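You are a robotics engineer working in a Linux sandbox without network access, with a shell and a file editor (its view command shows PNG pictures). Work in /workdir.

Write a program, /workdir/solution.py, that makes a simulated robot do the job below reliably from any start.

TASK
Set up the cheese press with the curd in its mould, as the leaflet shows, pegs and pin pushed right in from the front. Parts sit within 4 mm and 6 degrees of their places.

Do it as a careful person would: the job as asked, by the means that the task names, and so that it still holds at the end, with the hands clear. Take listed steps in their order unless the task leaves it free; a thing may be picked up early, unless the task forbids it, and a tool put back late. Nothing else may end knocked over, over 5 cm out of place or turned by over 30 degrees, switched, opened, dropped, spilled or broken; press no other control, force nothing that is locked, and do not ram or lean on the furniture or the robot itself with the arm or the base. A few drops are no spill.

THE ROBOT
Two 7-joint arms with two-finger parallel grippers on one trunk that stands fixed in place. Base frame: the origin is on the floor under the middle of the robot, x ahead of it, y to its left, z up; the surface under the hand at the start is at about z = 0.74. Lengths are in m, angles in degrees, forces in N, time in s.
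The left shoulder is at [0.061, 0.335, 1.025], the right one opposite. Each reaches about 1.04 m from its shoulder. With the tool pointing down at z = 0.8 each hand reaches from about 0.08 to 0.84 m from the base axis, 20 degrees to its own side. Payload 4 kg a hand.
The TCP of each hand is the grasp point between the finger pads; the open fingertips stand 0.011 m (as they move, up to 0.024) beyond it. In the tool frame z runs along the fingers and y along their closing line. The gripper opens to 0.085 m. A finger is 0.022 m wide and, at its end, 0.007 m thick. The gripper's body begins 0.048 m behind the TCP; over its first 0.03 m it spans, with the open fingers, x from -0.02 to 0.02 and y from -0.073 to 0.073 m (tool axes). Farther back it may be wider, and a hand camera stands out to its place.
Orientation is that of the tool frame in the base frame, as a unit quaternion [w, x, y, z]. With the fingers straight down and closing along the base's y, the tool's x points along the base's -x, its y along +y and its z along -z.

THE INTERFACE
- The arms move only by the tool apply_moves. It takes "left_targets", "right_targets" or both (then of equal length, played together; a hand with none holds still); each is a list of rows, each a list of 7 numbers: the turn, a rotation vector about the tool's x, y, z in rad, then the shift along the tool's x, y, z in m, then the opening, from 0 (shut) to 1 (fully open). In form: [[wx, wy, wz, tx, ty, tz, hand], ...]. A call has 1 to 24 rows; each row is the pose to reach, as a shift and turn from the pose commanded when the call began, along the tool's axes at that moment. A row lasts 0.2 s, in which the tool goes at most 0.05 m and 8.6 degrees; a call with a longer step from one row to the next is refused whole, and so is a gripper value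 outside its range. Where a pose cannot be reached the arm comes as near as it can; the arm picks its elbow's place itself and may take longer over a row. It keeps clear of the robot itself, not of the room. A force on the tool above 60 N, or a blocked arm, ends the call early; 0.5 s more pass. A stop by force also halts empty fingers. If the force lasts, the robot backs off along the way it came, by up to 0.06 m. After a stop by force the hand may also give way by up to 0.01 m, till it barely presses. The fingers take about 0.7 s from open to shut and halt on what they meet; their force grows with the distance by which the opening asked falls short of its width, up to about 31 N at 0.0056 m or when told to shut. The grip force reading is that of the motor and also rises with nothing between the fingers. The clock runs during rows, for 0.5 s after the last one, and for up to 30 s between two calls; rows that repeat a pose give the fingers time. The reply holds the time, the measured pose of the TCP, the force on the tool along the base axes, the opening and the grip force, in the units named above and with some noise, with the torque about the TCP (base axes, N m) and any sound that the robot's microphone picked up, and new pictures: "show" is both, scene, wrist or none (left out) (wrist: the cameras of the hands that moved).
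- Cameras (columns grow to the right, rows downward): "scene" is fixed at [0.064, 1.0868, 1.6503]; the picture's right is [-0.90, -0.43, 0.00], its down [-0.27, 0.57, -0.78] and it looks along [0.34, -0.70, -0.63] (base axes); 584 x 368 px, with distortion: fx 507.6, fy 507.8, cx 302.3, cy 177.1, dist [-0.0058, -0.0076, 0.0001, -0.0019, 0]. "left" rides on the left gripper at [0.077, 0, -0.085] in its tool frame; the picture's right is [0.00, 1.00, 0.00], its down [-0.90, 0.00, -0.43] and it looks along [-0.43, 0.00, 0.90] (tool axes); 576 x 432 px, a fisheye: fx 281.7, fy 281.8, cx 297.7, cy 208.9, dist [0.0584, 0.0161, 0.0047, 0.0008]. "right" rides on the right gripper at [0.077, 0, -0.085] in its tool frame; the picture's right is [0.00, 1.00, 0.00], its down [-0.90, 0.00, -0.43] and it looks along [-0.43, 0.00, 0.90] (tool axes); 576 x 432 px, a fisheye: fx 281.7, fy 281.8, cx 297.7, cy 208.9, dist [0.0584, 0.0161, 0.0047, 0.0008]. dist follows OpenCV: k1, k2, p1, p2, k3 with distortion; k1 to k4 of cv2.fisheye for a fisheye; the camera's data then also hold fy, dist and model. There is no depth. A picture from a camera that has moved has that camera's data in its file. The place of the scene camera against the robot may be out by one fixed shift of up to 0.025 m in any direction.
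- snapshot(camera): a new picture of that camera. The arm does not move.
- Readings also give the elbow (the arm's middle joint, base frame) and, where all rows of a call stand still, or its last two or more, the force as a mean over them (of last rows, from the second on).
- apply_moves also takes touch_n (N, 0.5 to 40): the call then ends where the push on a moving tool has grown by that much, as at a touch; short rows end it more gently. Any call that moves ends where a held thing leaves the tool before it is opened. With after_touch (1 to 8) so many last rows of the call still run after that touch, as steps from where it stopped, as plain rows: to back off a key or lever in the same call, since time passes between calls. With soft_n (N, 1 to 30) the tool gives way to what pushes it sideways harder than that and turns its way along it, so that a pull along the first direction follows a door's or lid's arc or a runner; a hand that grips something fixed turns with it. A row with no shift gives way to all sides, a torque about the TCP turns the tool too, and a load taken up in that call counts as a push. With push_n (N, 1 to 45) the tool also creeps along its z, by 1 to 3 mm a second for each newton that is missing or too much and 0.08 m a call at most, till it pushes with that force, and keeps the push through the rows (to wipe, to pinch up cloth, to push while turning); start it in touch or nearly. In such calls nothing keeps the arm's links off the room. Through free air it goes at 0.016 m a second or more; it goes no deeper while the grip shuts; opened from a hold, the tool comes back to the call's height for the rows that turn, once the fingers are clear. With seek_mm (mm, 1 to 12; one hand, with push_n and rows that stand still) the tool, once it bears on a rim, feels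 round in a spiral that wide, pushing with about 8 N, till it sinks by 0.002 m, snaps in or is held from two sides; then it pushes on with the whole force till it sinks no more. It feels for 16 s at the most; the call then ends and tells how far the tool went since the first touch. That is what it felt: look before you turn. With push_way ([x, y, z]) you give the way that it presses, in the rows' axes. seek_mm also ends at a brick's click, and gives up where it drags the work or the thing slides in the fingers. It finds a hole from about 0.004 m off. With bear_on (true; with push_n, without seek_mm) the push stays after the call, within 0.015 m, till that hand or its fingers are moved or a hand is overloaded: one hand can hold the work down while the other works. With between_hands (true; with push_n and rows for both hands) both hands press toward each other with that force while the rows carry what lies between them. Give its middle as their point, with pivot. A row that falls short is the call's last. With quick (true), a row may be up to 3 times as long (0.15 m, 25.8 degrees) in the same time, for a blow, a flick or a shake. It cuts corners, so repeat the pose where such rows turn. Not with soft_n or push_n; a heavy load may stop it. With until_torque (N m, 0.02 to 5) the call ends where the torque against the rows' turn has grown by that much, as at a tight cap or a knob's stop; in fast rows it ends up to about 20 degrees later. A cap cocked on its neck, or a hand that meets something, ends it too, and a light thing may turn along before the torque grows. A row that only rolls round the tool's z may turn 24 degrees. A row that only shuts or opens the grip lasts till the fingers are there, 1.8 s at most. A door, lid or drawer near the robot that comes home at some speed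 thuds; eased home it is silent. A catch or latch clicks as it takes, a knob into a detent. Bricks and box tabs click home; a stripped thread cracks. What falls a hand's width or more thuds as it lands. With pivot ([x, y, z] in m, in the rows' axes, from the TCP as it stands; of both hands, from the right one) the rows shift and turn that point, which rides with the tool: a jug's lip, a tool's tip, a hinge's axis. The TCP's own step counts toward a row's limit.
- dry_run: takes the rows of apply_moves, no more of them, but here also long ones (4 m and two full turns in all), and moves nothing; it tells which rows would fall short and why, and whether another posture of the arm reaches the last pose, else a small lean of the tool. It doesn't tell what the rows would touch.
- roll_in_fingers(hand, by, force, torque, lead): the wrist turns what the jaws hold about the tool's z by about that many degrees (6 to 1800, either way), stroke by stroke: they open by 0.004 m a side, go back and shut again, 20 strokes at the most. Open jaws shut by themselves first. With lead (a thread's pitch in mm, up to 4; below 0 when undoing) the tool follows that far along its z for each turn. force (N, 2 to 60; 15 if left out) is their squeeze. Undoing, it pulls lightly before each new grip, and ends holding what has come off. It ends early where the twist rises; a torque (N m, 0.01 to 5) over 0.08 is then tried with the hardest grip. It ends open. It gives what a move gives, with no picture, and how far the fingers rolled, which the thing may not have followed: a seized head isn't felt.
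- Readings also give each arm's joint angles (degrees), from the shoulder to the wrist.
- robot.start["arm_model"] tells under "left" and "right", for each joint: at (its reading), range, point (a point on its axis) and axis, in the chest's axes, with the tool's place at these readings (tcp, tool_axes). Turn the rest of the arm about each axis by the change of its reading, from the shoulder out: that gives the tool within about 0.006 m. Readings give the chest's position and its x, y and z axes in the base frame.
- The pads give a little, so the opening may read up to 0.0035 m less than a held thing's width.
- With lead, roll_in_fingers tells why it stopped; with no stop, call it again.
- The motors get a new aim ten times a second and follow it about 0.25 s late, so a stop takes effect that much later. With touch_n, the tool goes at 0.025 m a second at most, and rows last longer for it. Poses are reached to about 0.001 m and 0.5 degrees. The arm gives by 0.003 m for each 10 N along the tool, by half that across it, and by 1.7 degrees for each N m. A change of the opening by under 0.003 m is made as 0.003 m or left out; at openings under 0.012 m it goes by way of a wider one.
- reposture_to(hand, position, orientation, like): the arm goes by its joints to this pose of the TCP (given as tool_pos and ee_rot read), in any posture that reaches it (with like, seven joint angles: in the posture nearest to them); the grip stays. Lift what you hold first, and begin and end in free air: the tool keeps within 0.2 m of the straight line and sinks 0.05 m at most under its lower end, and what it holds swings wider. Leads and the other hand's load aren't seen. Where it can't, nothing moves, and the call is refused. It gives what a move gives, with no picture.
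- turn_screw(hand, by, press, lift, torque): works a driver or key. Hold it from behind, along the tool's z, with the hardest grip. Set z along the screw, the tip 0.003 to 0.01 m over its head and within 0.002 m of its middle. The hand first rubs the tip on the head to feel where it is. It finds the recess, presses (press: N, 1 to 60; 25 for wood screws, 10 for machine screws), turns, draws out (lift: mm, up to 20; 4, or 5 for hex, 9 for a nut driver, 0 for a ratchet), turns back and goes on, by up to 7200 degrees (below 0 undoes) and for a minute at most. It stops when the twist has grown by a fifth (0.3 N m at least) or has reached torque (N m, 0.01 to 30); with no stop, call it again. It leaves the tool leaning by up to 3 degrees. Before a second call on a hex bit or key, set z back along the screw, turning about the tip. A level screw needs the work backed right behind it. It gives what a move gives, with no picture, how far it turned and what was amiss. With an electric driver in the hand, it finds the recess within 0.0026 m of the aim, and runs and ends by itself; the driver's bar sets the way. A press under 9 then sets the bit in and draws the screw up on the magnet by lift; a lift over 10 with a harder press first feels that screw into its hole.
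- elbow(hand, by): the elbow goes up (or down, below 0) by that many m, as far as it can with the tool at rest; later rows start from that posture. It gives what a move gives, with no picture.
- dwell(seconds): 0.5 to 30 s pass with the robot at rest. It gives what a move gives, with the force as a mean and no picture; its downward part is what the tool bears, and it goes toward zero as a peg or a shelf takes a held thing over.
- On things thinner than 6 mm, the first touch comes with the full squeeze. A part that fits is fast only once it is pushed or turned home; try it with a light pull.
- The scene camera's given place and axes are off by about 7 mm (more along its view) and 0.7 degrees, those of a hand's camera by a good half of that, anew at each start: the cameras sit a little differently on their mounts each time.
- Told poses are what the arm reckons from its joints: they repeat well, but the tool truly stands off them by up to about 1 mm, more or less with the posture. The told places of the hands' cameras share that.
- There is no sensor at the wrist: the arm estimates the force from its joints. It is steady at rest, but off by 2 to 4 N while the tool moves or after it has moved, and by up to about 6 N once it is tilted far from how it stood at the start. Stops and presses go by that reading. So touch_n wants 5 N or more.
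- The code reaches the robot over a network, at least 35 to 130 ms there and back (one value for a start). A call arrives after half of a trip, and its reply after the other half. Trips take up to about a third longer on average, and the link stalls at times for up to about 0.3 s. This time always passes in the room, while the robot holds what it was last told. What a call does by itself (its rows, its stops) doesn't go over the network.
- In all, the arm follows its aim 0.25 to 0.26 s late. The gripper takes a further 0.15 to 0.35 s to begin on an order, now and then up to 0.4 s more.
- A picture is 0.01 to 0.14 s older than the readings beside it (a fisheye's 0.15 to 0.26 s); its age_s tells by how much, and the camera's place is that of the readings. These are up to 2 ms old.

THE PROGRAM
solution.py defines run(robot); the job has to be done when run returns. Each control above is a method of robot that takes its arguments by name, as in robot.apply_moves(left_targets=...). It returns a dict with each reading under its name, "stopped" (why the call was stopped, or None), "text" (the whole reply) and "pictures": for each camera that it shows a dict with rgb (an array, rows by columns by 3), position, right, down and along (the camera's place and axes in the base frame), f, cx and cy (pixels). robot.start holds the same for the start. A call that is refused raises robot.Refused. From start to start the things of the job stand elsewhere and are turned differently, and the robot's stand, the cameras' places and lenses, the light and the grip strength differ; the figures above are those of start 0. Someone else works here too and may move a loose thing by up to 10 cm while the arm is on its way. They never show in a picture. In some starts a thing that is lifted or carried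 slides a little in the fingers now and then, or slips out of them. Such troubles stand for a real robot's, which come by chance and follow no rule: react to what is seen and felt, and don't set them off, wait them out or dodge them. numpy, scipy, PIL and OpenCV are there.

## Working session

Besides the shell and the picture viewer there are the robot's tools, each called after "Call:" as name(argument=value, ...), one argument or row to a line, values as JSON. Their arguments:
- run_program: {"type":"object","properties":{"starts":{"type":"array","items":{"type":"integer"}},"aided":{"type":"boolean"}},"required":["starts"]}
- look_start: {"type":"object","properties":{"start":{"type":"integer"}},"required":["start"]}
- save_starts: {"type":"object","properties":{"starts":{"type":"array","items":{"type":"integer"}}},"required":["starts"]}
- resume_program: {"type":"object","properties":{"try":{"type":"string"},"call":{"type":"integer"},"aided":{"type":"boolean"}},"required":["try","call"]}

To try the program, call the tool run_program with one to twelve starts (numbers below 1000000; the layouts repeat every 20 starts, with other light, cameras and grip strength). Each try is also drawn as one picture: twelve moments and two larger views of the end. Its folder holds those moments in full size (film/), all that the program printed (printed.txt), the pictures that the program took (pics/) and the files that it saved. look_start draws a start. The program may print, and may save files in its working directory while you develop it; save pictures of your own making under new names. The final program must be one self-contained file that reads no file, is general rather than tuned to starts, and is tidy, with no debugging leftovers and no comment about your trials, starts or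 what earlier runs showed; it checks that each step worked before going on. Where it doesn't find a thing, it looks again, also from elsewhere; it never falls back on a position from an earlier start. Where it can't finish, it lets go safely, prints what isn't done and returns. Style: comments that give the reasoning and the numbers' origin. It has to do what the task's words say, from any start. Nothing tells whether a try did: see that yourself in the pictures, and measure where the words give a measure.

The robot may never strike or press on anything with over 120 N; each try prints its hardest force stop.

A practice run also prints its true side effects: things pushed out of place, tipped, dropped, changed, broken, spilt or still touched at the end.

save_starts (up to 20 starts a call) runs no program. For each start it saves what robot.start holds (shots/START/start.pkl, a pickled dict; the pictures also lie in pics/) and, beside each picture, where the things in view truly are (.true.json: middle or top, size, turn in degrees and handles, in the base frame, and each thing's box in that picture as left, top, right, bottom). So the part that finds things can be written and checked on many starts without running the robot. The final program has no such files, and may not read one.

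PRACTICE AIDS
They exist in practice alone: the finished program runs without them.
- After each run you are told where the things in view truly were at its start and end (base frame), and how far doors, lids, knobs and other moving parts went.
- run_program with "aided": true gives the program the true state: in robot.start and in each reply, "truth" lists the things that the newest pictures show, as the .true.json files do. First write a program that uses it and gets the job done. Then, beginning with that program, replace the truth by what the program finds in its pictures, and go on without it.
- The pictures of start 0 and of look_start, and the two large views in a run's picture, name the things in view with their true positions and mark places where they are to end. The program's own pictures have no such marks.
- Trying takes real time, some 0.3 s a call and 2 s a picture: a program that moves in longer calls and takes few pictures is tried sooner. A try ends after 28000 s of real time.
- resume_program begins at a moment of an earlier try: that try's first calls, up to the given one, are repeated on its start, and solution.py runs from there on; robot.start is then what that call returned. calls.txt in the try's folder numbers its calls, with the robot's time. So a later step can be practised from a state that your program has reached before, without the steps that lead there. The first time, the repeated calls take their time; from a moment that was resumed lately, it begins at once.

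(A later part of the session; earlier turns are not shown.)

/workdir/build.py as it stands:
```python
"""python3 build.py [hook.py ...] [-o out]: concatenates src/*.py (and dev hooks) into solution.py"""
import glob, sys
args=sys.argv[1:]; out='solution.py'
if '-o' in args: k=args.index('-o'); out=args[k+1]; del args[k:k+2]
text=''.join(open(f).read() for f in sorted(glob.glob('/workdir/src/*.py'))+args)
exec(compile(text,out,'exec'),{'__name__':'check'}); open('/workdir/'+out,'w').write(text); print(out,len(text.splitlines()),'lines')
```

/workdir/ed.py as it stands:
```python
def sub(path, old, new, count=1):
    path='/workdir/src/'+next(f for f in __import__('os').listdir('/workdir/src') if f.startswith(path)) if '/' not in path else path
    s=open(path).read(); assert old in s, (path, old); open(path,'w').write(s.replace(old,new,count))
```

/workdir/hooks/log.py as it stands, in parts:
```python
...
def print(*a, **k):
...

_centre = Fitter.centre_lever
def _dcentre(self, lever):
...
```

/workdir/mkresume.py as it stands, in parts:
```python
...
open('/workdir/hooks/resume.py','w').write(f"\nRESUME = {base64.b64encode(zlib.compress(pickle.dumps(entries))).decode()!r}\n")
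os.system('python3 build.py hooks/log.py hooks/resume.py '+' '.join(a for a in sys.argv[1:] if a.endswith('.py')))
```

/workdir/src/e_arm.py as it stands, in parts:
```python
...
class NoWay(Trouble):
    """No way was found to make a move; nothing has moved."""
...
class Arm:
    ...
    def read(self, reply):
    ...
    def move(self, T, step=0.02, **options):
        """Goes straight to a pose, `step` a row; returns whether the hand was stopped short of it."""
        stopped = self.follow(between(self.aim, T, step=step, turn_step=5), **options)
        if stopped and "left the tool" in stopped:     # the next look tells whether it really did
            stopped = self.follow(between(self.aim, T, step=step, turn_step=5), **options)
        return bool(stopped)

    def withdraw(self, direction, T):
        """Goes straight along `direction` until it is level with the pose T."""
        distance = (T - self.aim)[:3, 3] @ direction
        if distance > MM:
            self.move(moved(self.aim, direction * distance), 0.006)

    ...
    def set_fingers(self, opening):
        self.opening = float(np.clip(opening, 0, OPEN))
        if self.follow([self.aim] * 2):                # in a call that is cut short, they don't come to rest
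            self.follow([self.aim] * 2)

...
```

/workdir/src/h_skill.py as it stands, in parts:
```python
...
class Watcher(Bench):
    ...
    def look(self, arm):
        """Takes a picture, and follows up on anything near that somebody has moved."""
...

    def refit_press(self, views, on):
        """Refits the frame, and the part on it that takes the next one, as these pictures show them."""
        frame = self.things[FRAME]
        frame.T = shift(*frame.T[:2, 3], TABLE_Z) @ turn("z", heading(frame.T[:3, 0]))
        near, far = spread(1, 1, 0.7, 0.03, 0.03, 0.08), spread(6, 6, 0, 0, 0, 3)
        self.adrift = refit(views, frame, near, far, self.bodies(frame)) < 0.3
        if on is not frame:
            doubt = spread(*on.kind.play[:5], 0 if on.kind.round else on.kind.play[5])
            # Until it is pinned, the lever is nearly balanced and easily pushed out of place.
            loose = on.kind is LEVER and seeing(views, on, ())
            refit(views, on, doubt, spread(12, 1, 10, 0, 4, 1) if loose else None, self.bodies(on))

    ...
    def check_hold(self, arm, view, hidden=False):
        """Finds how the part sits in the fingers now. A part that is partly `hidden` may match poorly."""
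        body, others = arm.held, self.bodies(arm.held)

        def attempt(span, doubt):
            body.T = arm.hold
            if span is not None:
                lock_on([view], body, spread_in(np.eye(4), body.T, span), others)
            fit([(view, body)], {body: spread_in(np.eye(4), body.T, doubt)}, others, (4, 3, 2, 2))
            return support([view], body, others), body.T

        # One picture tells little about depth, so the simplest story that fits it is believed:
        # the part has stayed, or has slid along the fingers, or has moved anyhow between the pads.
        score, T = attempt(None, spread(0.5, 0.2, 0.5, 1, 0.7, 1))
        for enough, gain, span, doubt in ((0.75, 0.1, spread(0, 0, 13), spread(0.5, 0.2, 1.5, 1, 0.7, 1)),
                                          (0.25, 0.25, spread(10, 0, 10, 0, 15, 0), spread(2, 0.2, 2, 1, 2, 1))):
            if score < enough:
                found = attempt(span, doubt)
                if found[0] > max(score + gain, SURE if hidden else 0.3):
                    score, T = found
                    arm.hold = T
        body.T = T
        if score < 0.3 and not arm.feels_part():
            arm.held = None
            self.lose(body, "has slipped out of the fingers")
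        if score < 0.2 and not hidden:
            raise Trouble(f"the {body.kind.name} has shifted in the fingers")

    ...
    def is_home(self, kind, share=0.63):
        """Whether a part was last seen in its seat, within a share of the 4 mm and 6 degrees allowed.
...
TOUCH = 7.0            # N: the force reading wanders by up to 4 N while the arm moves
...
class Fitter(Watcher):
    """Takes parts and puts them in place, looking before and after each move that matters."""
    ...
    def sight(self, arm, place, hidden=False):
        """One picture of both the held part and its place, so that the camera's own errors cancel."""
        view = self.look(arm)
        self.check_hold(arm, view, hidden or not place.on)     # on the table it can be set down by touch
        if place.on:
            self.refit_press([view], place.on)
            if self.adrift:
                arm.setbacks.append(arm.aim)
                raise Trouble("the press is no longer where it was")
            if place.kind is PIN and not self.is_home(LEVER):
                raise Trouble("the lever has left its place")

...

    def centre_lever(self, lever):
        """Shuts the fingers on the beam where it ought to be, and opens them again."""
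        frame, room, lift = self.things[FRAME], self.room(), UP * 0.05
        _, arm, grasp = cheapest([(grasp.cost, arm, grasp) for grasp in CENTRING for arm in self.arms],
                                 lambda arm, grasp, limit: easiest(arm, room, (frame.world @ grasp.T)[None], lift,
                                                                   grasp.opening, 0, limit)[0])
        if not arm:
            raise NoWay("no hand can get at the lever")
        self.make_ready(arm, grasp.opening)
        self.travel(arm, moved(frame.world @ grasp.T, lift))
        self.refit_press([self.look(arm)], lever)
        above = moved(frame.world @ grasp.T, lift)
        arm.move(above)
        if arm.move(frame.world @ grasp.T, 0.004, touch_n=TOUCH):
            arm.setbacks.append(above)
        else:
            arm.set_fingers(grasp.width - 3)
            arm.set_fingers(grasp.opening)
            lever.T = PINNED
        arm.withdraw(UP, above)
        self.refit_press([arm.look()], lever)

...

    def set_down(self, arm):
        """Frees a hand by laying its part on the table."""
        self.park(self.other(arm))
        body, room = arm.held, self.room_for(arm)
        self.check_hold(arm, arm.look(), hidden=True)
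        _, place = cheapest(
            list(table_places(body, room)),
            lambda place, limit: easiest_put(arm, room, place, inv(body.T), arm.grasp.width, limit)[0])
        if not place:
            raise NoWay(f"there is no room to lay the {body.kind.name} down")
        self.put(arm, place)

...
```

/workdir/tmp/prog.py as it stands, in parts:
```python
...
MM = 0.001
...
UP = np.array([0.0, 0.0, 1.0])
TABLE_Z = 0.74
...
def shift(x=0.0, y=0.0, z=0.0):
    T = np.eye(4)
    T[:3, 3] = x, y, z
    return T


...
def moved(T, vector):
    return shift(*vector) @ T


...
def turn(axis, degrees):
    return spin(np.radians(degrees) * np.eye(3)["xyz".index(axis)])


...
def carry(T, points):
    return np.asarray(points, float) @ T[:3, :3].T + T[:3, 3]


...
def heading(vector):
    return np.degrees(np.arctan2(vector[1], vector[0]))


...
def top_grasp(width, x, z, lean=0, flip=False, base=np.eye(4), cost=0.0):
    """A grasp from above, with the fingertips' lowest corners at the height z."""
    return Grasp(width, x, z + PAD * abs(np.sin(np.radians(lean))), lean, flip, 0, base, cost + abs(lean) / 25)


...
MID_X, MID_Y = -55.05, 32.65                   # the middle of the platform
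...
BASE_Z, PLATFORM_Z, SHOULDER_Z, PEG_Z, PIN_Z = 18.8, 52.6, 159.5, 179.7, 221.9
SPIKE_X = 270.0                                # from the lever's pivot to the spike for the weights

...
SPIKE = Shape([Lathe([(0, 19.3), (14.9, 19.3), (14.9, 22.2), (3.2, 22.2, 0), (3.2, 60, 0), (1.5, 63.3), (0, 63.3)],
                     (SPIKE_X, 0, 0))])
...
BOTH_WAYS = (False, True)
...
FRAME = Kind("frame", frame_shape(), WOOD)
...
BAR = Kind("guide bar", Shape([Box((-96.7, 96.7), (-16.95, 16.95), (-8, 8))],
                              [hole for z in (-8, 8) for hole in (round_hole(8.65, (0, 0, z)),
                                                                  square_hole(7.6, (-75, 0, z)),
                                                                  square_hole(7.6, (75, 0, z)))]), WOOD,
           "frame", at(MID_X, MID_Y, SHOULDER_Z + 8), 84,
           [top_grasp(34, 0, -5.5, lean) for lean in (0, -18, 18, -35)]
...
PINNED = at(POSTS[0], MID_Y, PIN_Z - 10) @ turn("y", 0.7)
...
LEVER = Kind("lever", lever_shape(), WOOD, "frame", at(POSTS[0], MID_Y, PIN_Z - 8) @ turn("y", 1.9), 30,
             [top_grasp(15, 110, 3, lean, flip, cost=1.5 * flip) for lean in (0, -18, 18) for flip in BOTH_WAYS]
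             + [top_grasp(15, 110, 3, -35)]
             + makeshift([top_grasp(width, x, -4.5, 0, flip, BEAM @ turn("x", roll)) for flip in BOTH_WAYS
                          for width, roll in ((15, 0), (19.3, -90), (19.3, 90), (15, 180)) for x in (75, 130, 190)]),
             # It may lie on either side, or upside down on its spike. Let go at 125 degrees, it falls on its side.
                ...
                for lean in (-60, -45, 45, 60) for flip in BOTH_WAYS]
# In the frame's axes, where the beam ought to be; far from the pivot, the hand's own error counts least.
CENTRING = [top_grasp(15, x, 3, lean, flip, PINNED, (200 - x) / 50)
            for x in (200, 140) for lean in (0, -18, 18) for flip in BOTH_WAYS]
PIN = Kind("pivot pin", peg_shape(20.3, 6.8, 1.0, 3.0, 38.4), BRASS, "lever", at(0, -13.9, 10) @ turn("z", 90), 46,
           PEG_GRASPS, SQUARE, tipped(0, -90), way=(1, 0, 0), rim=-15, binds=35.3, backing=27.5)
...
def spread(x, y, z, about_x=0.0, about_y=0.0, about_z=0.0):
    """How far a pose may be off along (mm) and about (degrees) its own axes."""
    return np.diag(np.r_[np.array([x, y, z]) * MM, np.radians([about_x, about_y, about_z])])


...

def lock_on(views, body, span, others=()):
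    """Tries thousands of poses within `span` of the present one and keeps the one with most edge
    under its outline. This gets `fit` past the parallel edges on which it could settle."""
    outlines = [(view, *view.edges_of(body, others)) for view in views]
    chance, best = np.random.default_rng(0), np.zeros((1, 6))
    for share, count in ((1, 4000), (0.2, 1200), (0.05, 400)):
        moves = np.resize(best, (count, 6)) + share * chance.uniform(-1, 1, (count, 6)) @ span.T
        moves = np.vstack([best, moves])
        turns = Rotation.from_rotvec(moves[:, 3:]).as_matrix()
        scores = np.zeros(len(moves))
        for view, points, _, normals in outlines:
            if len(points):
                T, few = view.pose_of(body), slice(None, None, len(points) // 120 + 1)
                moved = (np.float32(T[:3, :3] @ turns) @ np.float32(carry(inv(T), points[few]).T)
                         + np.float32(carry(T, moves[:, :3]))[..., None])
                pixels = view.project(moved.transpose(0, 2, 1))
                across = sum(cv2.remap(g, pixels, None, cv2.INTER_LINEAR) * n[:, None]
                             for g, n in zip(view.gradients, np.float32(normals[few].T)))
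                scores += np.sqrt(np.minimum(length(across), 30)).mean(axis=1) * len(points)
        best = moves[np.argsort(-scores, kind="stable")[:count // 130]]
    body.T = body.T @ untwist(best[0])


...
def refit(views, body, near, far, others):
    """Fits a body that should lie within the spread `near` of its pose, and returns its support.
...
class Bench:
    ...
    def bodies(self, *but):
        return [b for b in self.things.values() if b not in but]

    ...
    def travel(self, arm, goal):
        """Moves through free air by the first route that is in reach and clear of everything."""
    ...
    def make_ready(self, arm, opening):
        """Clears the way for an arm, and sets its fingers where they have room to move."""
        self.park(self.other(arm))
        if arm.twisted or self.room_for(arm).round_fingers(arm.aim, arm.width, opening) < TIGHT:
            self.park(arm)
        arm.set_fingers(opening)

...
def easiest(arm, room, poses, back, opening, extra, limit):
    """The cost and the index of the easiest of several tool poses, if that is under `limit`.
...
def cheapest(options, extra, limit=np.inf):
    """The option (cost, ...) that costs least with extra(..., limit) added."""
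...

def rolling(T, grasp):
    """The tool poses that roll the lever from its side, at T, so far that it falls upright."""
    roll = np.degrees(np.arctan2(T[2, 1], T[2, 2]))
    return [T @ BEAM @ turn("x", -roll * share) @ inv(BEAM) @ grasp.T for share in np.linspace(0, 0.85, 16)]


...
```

```bash
cd /workdir; export OMP_NUM_THREADS=1 OPENBLAS_NUM_THREADS=1 PYTHONPATH=$PYTHONPATH:/workdir:/workdir/tmp
cp -r src tmp/src_ctx12a
cat > tmp/e60.py <<'E'
from ed import sub
sub('c','''def lock_on(views''','''def spread_about(point, doubt):
    """A spread whose turns are about a point of the body instead of its origin."""
    return np.block([[np.eye(3), np.cross(point, np.eye(3)).T], [np.zeros((3, 3)), np.eye(3)]]) @ doubt


def lock_on(views''')
sub('b','''SPIKE_X = 270.0 ''','''POST_TOPS = np.array([MID_X, MID_Y, 220]) * MM
SPIKE_X = 270.0 ''')
sub('h','''    def refit_press(self, views, on):
        """Refits the frame, and the part on it that takes the next one, as these pictures show them."""
        frame = self.things[FRAME]
        frame.T = shift(*frame.T[:2, 3], TABLE_Z) @ turn("z", heading(frame.T[:3, 0]))
        near, far = spread(1, 1, 0.7, 0.03, 0.03, 0.08), spread(6, 6, 0, 0, 0, 3)
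        self.adrift = refit(views, frame, near, far, self.bodies(frame)) < 0.3
''','''    def refit_press(self, views, on, sway=0.03):
        """Refits the frame, and the part on it that takes the next one, as these pictures show them.
        The frame may seem to tilt by `sway` degrees about its posts' tops; that is put down to the camera."""
        frame = self.things[FRAME]
        frame.T = moved(frame.T, UP * (TABLE_Z - frame.T[2, 3]))
        near, far = spread_about(POST_TOPS, spread(1, 1, 0.7, sway, sway, 0.08)), spread(6, 6, 0, 0, 0, 3)
        self.adrift = refit(views, frame, near, far, self.bodies(frame)) < 0.3
        level = turn("z", heading(frame.T[:3, 0]))
        frame.T = moved(level, carry(frame.T, POST_TOPS) - carry(level, POST_TOPS))
''')
sub('h','''            self.refit_press([view], place.on)
            if self.adrift:''','''            # The bar hides the posts. Judged by the base alone, they are 2 mm off if the camera is 0.5 degrees off.
            self.refit_press([view], place.on, 0.5 if place.kind is BAR else 0.03)
            if self.adrift:''')
sub('h','''(0.25, 0.25, spread(10, 0, 10, 0, 15, 0)''','''(0.5, 0.25, spread(10, 0, 10, 0, 15, 0)''')
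import re
s=open('src/h_skill.py').read()
a=s.index('    def centre_lever'); b=s.index('    def set_down')
s=s[:a]+'''    def swing_lever(self, lever, aim):
        """Grips the pinned lever's beam and takes it to where its spike is `aim` mm out of line."""
        frame, room, lift = self.things[FRAME], self.room(), UP * 0.05
        _, arm, grasp = cheapest([(grasp.cost, arm, grasp) for grasp in BEAM_GRASPS for arm in self.arms],
                                 lambda arm, grasp, limit: easiest(arm, room, (lever.world @ grasp.T)[None], lift,
                                                                   grasp.opening, 0, limit)[0])
        if not arm:
            raise NoWay("no hand can get at the lever")
        self.make_ready(arm, grasp.opening)
        self.travel(arm, moved(lever.world @ grasp.T, lift))
        self.refit_press([self.look(arm)], lever)
        start, end = (frame.world @ PINNED @ turn("z", np.degrees(offset / SPIKE_X)) @ grasp.T
                      for offset in (out_of_line(lever), aim))
        arm.move(moved(start, lift))
        if arm.move(start, 0.004, touch_n=TOUCH):
            arm.setbacks.append(moved(start, lift))
        else:
            arm.set_fingers(grasp.width - 3)
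            arm.move(end, 0.002)
            arm.set_fingers(grasp.opening)
            lever.T = PINNED
        arm.withdraw(UP, moved(arm.aim, lift))
        self.refit_press([arm.look()], lever)

    def keep_lever_straight(self):
        """Even when pinned, the lever can swing sideways by a degree, which takes the weights 5 mm out of place."""
        lever, aim = self.things.get(LEVER), 0
        for _ in range(3 if self.is_home(PIN, 1) else 0):
            if abs(out_of_line(lever)) > 2:
                with suppress(Trouble):
                    self.swing_lever(lever, aim)
                    aim = np.clip(aim - out_of_line(lever), -4, 4)     # next time, allow for its springing back

'''+s[b:]
open('src/h_skill.py','w').write(s)
sub('b','''# In the frame's axes, where the beam ought to be; far from the pivot, the hand's own error counts least.
CENTRING = [top_grasp(15, x, 3, lean, flip, PINNED, (200 - x) / 50)
            for x in (200, 140) for lean in (0, -18, 18) for flip in BOTH_WAYS]''','''# For swinging the pinned lever. Far from the pivot, the hand's own error counts least.
BEAM_GRASPS = [top_grasp(15, x, 3, lean, flip, cost=(200 - x) / 50)
               for x in (200, 140) for lean in (0, -18, 18) for flip in BOTH_WAYS]''')
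sub('g','''def rolling(T, grasp):''','''def out_of_line(lever):
    """How far (mm) the spike of a lever on the frame lies behind the line of the posts."""
    return carry(lever.T, SPIKE.middle)[1] / MM - MID_Y


def rolling(T, grasp):''')
s=open('hooks/log.py').read()
a=s.index('_centre = Fitter.centre_lever')
s=s[:a]+'''_centre = Fitter.swing_lever
def _dcentre(self, lever, aim):
    print(f'CENTRE@L{len(_LOG)} {out_of_line(lever):.1f} aim {aim:.1f}', end=' '); _centre(self, lever, aim); print(f'> {out_of_line(lever):.1f}', end=' ')
Fitter.swing_lever = _dcentre
'''
open('hooks/log.py','w').write(s)
E
python3 tmp/e60.py; cat src/e_arm.py; cat mkresume.py; python3 build.py hooks/log.py hooks/few.py; python3 mkresume.py 063_start175:guide:guide 063_start171:L148 hooks/few.py
```

```text
# ---------------------------------------------------------------- moving

class Trouble(Exception):
    """A step didn't go as planned; the message says how."""


class NoWay(Trouble):
    """No way was found to make a move; nothing has moved."""


UPPER_ARM, FOREARM, WRIST_TO_TCP = 0.4208, 0.3143, 0.3095      # from the robot's arm model


def swing_and_yaw(T):
    """A tool orientation as its lean from straight down (rotation vector) and its yaw."""
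    swing = unit(np.cross(-UP, T[:3, 2])) * np.radians(angle_between(-UP, T[:3, 2]))
    return swing, heading((spin(-swing) @ T)[:3, 1]) - 90


def between(A, B, laps=0, step=0.04, turn_step=7.5, least=0):
    """Poses from A (left out) to B, in steps that one row may take. `laps` adds whole turns."""
    (swing_a, yaw_a), (swing_b, yaw_b) = swing_and_yaw(A), swing_and_yaw(B)
    yaw = (yaw_b - yaw_a + 180) % 360 - 180 + 360 * laps
    angle = abs(yaw) + np.degrees(length(swing_b - swing_a))
    n = int(max(gap(A, B)[0] / step, angle / turn_step, least)) + 1
    return [shift(*(A + s * (B - A))[:3, 3]) @ spin(swing_a + s * (swing_b - swing_a))
            @ turn("z", yaw_a + s * yaw) @ DOWN for s in np.arange(1, n + 1) / n]


class Arm:
    """One arm: its reach, its latest readings and the calls that move it."""

    def __init__(self, robot, side):
        self.robot, self.side = robot, side
        self.sign = 1 if side == "left" else -1
        self.shoulder = np.add(robot.start["chest position"], robot.start["arm_model"][side]["point"][1])
        self.hand, self.mount = Body(), Body(T=MOUNT)
        self.home = shift(0.36, 0.52 * self.sign, 1.12) @ turn("z", 180) @ DOWN    # above the table's near corner
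        self.twin = np.vstack([self.bones(self.home), self.home[:3, 3]]) * (1, -1, 1)    # the other arm, at its home
        self.setbacks = []                             # poses from which a step has just failed
        self.held = self.hold = self.grasp = None      # the part in the hand, its pose there, and the Grasp
        self.read(robot.start)
        self.aim, self.opening = self.hand.T, self.width

    def read(self, reply):
        w, x, y, z = reply[self.side + "_ee_rot"]
        self.hand.T = shift(*reply[self.side + "_tool_pos"]) @ spin(Rotation.from_quat([x, y, z, w]).as_rotvec())
        self.width = reply[self.side + "_grip_width"] / MM
        self.force, self.squeeze = np.array(reply[self.side + "_force"]), reply[self.side + "_grasp_force"]
        joints = reply[self.side + "_joint angles"]
        # With its second joint bent backward, the arm soon meets the end of its first one.
        self.twisted, self.last_joint = joints[1] < -3, self.sign * joints[6]
        self.reply = reply

    def joints(self, T):
        """For tool poses: where the elbow and the wrist are, with the elbow up."""
        wrist = T[..., :3, 3] - WRIST_TO_TCP * T[..., :3, 2]
        span, line = length(wrist - self.shoulder)[..., None], unit(wrist - self.shoulder)
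        along = (UPPER_ARM ** 2 - FOREARM ** 2 + span ** 2) / (2 * span)
        rise = np.sqrt(np.maximum(UPPER_ARM ** 2 - along ** 2, 0)) * unit(UP - line * line[..., 2:])
        return self.shoulder + along * line + rise, wrist

    def bones(self, T):
        """For tool poses: points along the arm's middle, from the shoulder to the palm."""
        elbow, wrist = self.joints(T)
        ends = 0 * elbow + self.shoulder, elbow, wrist, T[..., :3, 3] - 0.1 * T[..., :3, 2]
        return np.concatenate([np.linspace(a, b, 8, axis=-2) for a, b in zip(ends, ends[1:])], axis=-2)

    def posture(self, T):
        """For tool poses: the wrist's span from the shoulder, and its three angles."""
        x, y, z, _ = np.moveaxis(T[..., :3, :], -1, 0)
        elbow, wrist = self.joints(T)
        reach, hinge = wrist - self.shoulder, np.cross(wrist - elbow, z)
        roll = np.degrees(np.arctan2(-dot(hinge, x), -dot(hinge, y)))
        return length(reach), angle_between(np.cross(UP, reach), hinge), angle_between(wrist - elbow, z), roll

    def strain(self, T):
        """0 for a pose well inside the joints' ranges, 1 at the usable limit, more beyond."""
        span, sideways, bend, roll = self.posture(T)
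        apart = length(self.bones(T)[..., 11::2, None, :] - self.twin[::2]).min(axis=(-1, -2))
        # The limits: a span of 0.243 to 0.735 m, 117 degrees of bend, 175 of roll, 0.12 m between
        # the arms' middles. Near no bend the wrist is singular.
        return np.max([0 * span, (span - 0.64) / 0.086, (0.32 - span) / 0.06, (bend - 95) / 18, (30 - bend) / 20,
                       (sideways - 90) / 40, (abs(roll) - 140) / 29, (0.21 - apart) / 0.07], axis=0)

    def failures(self, poses):
        """For tool poses: how many setbacks there were at much the same pose."""
        return sum((length((poses - T)[:, :3, 3]) < 0.04) & (length((poses - T)[:, :3, :3]).max(axis=1) < 0.3)
                   for T in self.setbacks)

    def can_follow(self, poses):
        """Whether a path stays in reach, and the last joint never has to pass its end."""
        span, _, bend, roll = self.posture(np.array([self.aim, *poses]))
        roll = abs(np.degrees(np.unwrap(np.radians([self.last_joint, *roll]))))
        return (within(np.c_[span, bend][1:], (min(0.25, span[0]), 6), (max(0.731, span[0]), max(116, bend[0]))).all()
                and roll[2:].max() < max(176, roll[1] + 8) and roll[-1] < 176)

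    def rows(self, poses):
        rows, last = [], np.zeros(3)
        for T in poses:
            six = twist(inv(self.aim) @ T)
            # Past half a turn, the rotation vector has to keep growing instead of flipping over.
            last = min(six[3:], six[3:] - 2 * np.pi * unit(six[3:]), key=lambda v: length(v - last))
            rows.append([*map(float, last), *map(float, six[:3]), min(self.opening / OPEN, 1.0)])
        return rows

    def robot_agrees(self, poses):
        """Asks the robot, which also knows where its own body and its other arm are."""
        picked = [poses[int(k)] for k in np.unique(np.linspace(0, len(poses) - 1, 24).round())]
        try:
            return "fall short" not in self.robot.dry_run(**{self.side + "_targets": self.rows(picked)})["text"]
        except self.robot.Refused:
            return False

    def follow(self, poses, **options):
        """Runs through the poses; returns why the robot stopped, or None."""
        while poses:
            chunk, poses = poses[:22], poses[22:]
            try:
                self.read(self.robot.apply_moves(**{self.side + "_targets": self.rows(chunk)}, **options))
            except self.robot.Refused as refusal:
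                raise Trouble(f"the robot refused a move ({refusal})") from None
            stopped = self.reply["stopped"]
            distance, angle = gap(self.hand.T, chunk[-1])
            if not stopped and (distance > (12 + 0.8 * length(self.force)) * MM or angle > 4 + length(self.force) / 4):
                stopped = "the arm fell short"
            self.aim = self.hand.T if stopped else chunk[-1]
            if stopped:
                return stopped
        return None

    def move(self, T, step=0.02, **options):
        """Goes straight to a pose, `step` a row; returns whether the hand was stopped short of it."""
        stopped = self.follow(between(self.aim, T, step=step, turn_step=5), **options)
        if stopped and "left the tool" in stopped:     # the next look tells whether it really did
            stopped = self.follow(between(self.aim, T, step=step, turn_step=5), **options)
        return bool(stopped)

    def withdraw(self, direction, T):
        """Goes straight along `direction` until it is level with the pose T."""
        distance = (T - self.aim)[:3, 3] @ direction
        if distance > MM:
            self.move(moved(self.aim, direction * distance), 0.006)

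    def lift_off(self):
        """Rises from what the hand bears on; up to 25 mm of this only take the load off."""
        self.move(moved(self.aim, UP * 0.055), 0.006)
        self.aim = self.hand.T

    def unwind(self):
        """Goes home by the joints, into the posture that `posture` reckons with."""
        # On the way the hand may sink by 0.05 m; from this height it still clears the press.
        self.move(moved(self.aim, UP * max(1.1 - self.aim[2, 3], 0)))
        x, y, z, w = Rotation.from_matrix(self.home[:3, :3]).as_quat()
        with suppress(self.robot.Refused):
            self.read(self.robot.reposture_to(hand=self.side, position=self.home[:3, 3].tolist(),
                                              orientation=[w, x, y, z], like=[-20, 5, 10, 88, 0, 87, 34]))
        self.aim = self.hand.T

    def set_fingers(self, opening):
        self.opening = float(np.clip(opening, 0, OPEN))
        if self.follow([self.aim] * 2):                # in a call that is cut short, they don't come to rest
            self.follow([self.aim] * 2)

    def feels_part(self):
        """Whether the fingers still feel the part that they have taken."""
        if self.held.kind is not CURD:                 # empty, they settle up to 1 mm wide of the opening asked
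            return self.width > min(self.opening + 3, (self.opening + self.grasp.width) / 2)
        for _ in range(3):                             # the curd yields, but empty fingers read 0.3 N at the most
            self.set_fingers(self.opening)
            if self.squeeze > 0.35:
                return True
        return False

    def look(self):
        """A picture, taken once the arm has settled: it is up to 0.26 s older than the readings."""
        self.follow([self.aim] * 3, show="wrist")
        view = View(self.reply["pictures"][self.side], self)
        self.aim = self.hand.T = view.tool           # later moves count from where the hand really is
        return view
"""python3 mkresume.py RUN:step[:laststep] ... [hook.py ...] : builds solution.py to go on from these steps of logged runs"""
import sys,pickle,glob,zlib,base64,os
entries=[]
for a in sys.argv[1:]:
    if a.endswith('.py'): continue
    r,step,*last=a.split(':')
    run=sorted(glob.glob(f'/workdir/runs/{r}*'))[0]; D=pickle.load(open(run+'/log.pkl','rb'))
    if step[0]=='L':   # after a look; the step's part is forgotten if it isn't held
        e=D['log'][int(step[1:])]; name,call,state=e['step'],e['call'],e['after']
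        if not any(a['held'] for a in state['arms'].values()): state['things'].pop(name,None)
    else: name=next(k for k in D['marks'] if k.startswith(step)); call,state=D['marks'][name]
    first=dict(D['start'],pictures={s:dict(p,rgb=0) for s,p in D['start']['pictures'].items()})
    entries.append((first,call,name,state,last and last[0])); print(os.path.basename(run),'call',call)
open('/workdir/hooks/resume.py','w').write(f"\nRESUME = {base64.b64encode(zlib.compress(pickle.dumps(entries))).decode()!r}\n")
os.system('python3 build.py hooks/log.py hooks/resume.py '+' '.join(a for a in sys.argv[1:] if a.endswith('.py')))
solution.py 2315 lines
solution.py 2317 lines
063_start175 call 205
063_start171 call 607
```

Call:
resume_program(
  try="063_start175",
  call=205,
)

```text
start 175: the program ran to its end; ended at 448 s after 27 calls; force stops 0; side effects: none; picture: runs/064_start175/film.png
truly, at the start (base frame, m): cheese press frame middle [0.439, 0.007, 0.858], turned -89.0 degrees; whey cup middle [0.316, 0.254, 0.755], turned -35.0 degrees; drip pan middle [0.306, 0.496, 0.748], turned -155.0 degrees; cheese mould middle [0.542, 0.373, 0.765], turned -1.0 degrees; mould liner middle [0.74, 0.103, 0.769], turned -45.0 degrees; curd round middle [0.445, 0.501, 0.757], turned 157.0 degrees; mould follower middle [0.526, -0.215, 0.757], turned 37.0 degrees; guide bar middle [0.296, -0.39, 0.748], turned 113.0 degrees; locking peg middle [0.423, -0.203, 0.747], turned -83.0 degrees; locking peg middle [0.42, -0.249, 0.747], turned -95.0 degrees; plunger middle [0.545, -0.352, 0.781], turned -66.0 degrees; press lever middle [0.264, 0.021, 0.772], turned -96.0 degrees; pivot pin middle [0.431, -0.348, 0.747], turned -106.0 degrees;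 large press weight middle [0.338, -0.222, 0.748], turned 105.0 degrees; small press weight middle [0.607, -0.233, 0.747], turned 25.0 degrees; curd saucer middle [0.42, 0.255, 0.744], turned -90.0 degrees
truly, at the end (base frame, m): cheese press frame middle [0.439, 0.007, 0.858], turned -89.0 degrees; whey cup middle [0.379, 0.062, 0.775], turned -34.0 degrees; drip pan middle [0.456, 0.062, 0.802], turned -89.0 degrees; cheese mould middle [0.47, 0.063, 0.823], turned -104.0 degrees; mould liner middle [0.47, 0.063, 0.831], turned 1.0 degrees; curd round middle [0.468, 0.064, 0.823], turned 142.0 degrees; mould follower middle [0.473, 0.064, 0.857], turned 68.0 degrees; guide bar middle [0.47, 0.063, 0.908], turned 91.0 degrees; locking peg middle [0.423, -0.203, 0.747], turned -83.0 degrees; locking peg middle [0.42, -0.249, 0.747], turned -95.0 degrees; plunger middle [0.545, -0.352, 0.781], turned -66.0 degrees; press lever middle [0.264, 0.021, 0.772], turned -96.0 degrees; pivot pin middle [0.431, -0.348, 0.747], turned -106.0 degrees; large press weight middle [0.338, -0.222, 0.748], turned 105.0 degrees; small press weight middle [0.607, -0.233, 0.747], turned 25.0 degrees
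The press is set up. 
[end call 232 406s]
```

Call:
resume_program(
  try="063_start171",
  call=607,
)

```text
start 171: the program ran to its end; ended at 1249 s after 83 calls; force stops 0; side effects: none; picture: runs/065_start171/film.png
truly, at the start (base frame, m): 
truly, at the end (base frame, m): cheese press frame middle [0.511, 0.113, 0.858], turned -94.0 degrees; whey cup middle [0.455, 0.172, 0.775], turned -80.0 degrees; drip pan middle [0.533, 0.167, 0.802], turned -94.0 degrees; cheese mould middle [0.548, 0.167, 0.823], turned 52.0 degrees; mould liner middle [0.547, 0.168, 0.831], turned -134.0 degrees; mould follower middle [0.546, 0.168, 0.857], turned 12.0 degrees; guide bar middle [0.547, 0.166, 0.908], turned -94.0 degrees; locking peg middle [0.533, 0.092, 0.92], turned -94.0 degrees; locking peg middle [0.543, 0.241, 0.92], turned -94.0 degrees; plunger middle [0.547, 0.166, 0.91], turned -102.0 degrees; press lever middle [0.543, 0.101, 0.981], turned -94.0 degrees; pivot pin middle [0.546, 0.241, 0.963], turned -93.0 degrees; large press weight middle [0.534, -0.029, 0.977], turned -176.0 degrees; small press weight middle [0.533, -0.029, 0.992], turned 167.0 degrees; curd saucer middle [0.528, 0.351, 0.744], turned -83.0 degrees
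found[545.6 241.2 962.8]tilt2 CENTRE@L4 7.0 aim 0.0 > 3.7 CENTRE@L6 3.7 aim -3.7 > -0.4 The press is set up. 
[end call 690 1381s]
```

```bash
cd /workdir; export OMP_NUM_THREADS=1 OPENBLAS_NUM_THREADS=1; python3 build.py; awk 'length>120 {print FILENAME": "FNR}' solution.py; python3 -m pyflakes solution.py 2>/dev/null; grep -n "CENTRING\|centre_lever\|hook\|open(" solution.py; cp solution.py tmp/final_c.py; rm -rf tmp/src_ctx12; cp -r src tmp/src_ctx12
```

```text
solution.py 2104 lines
```

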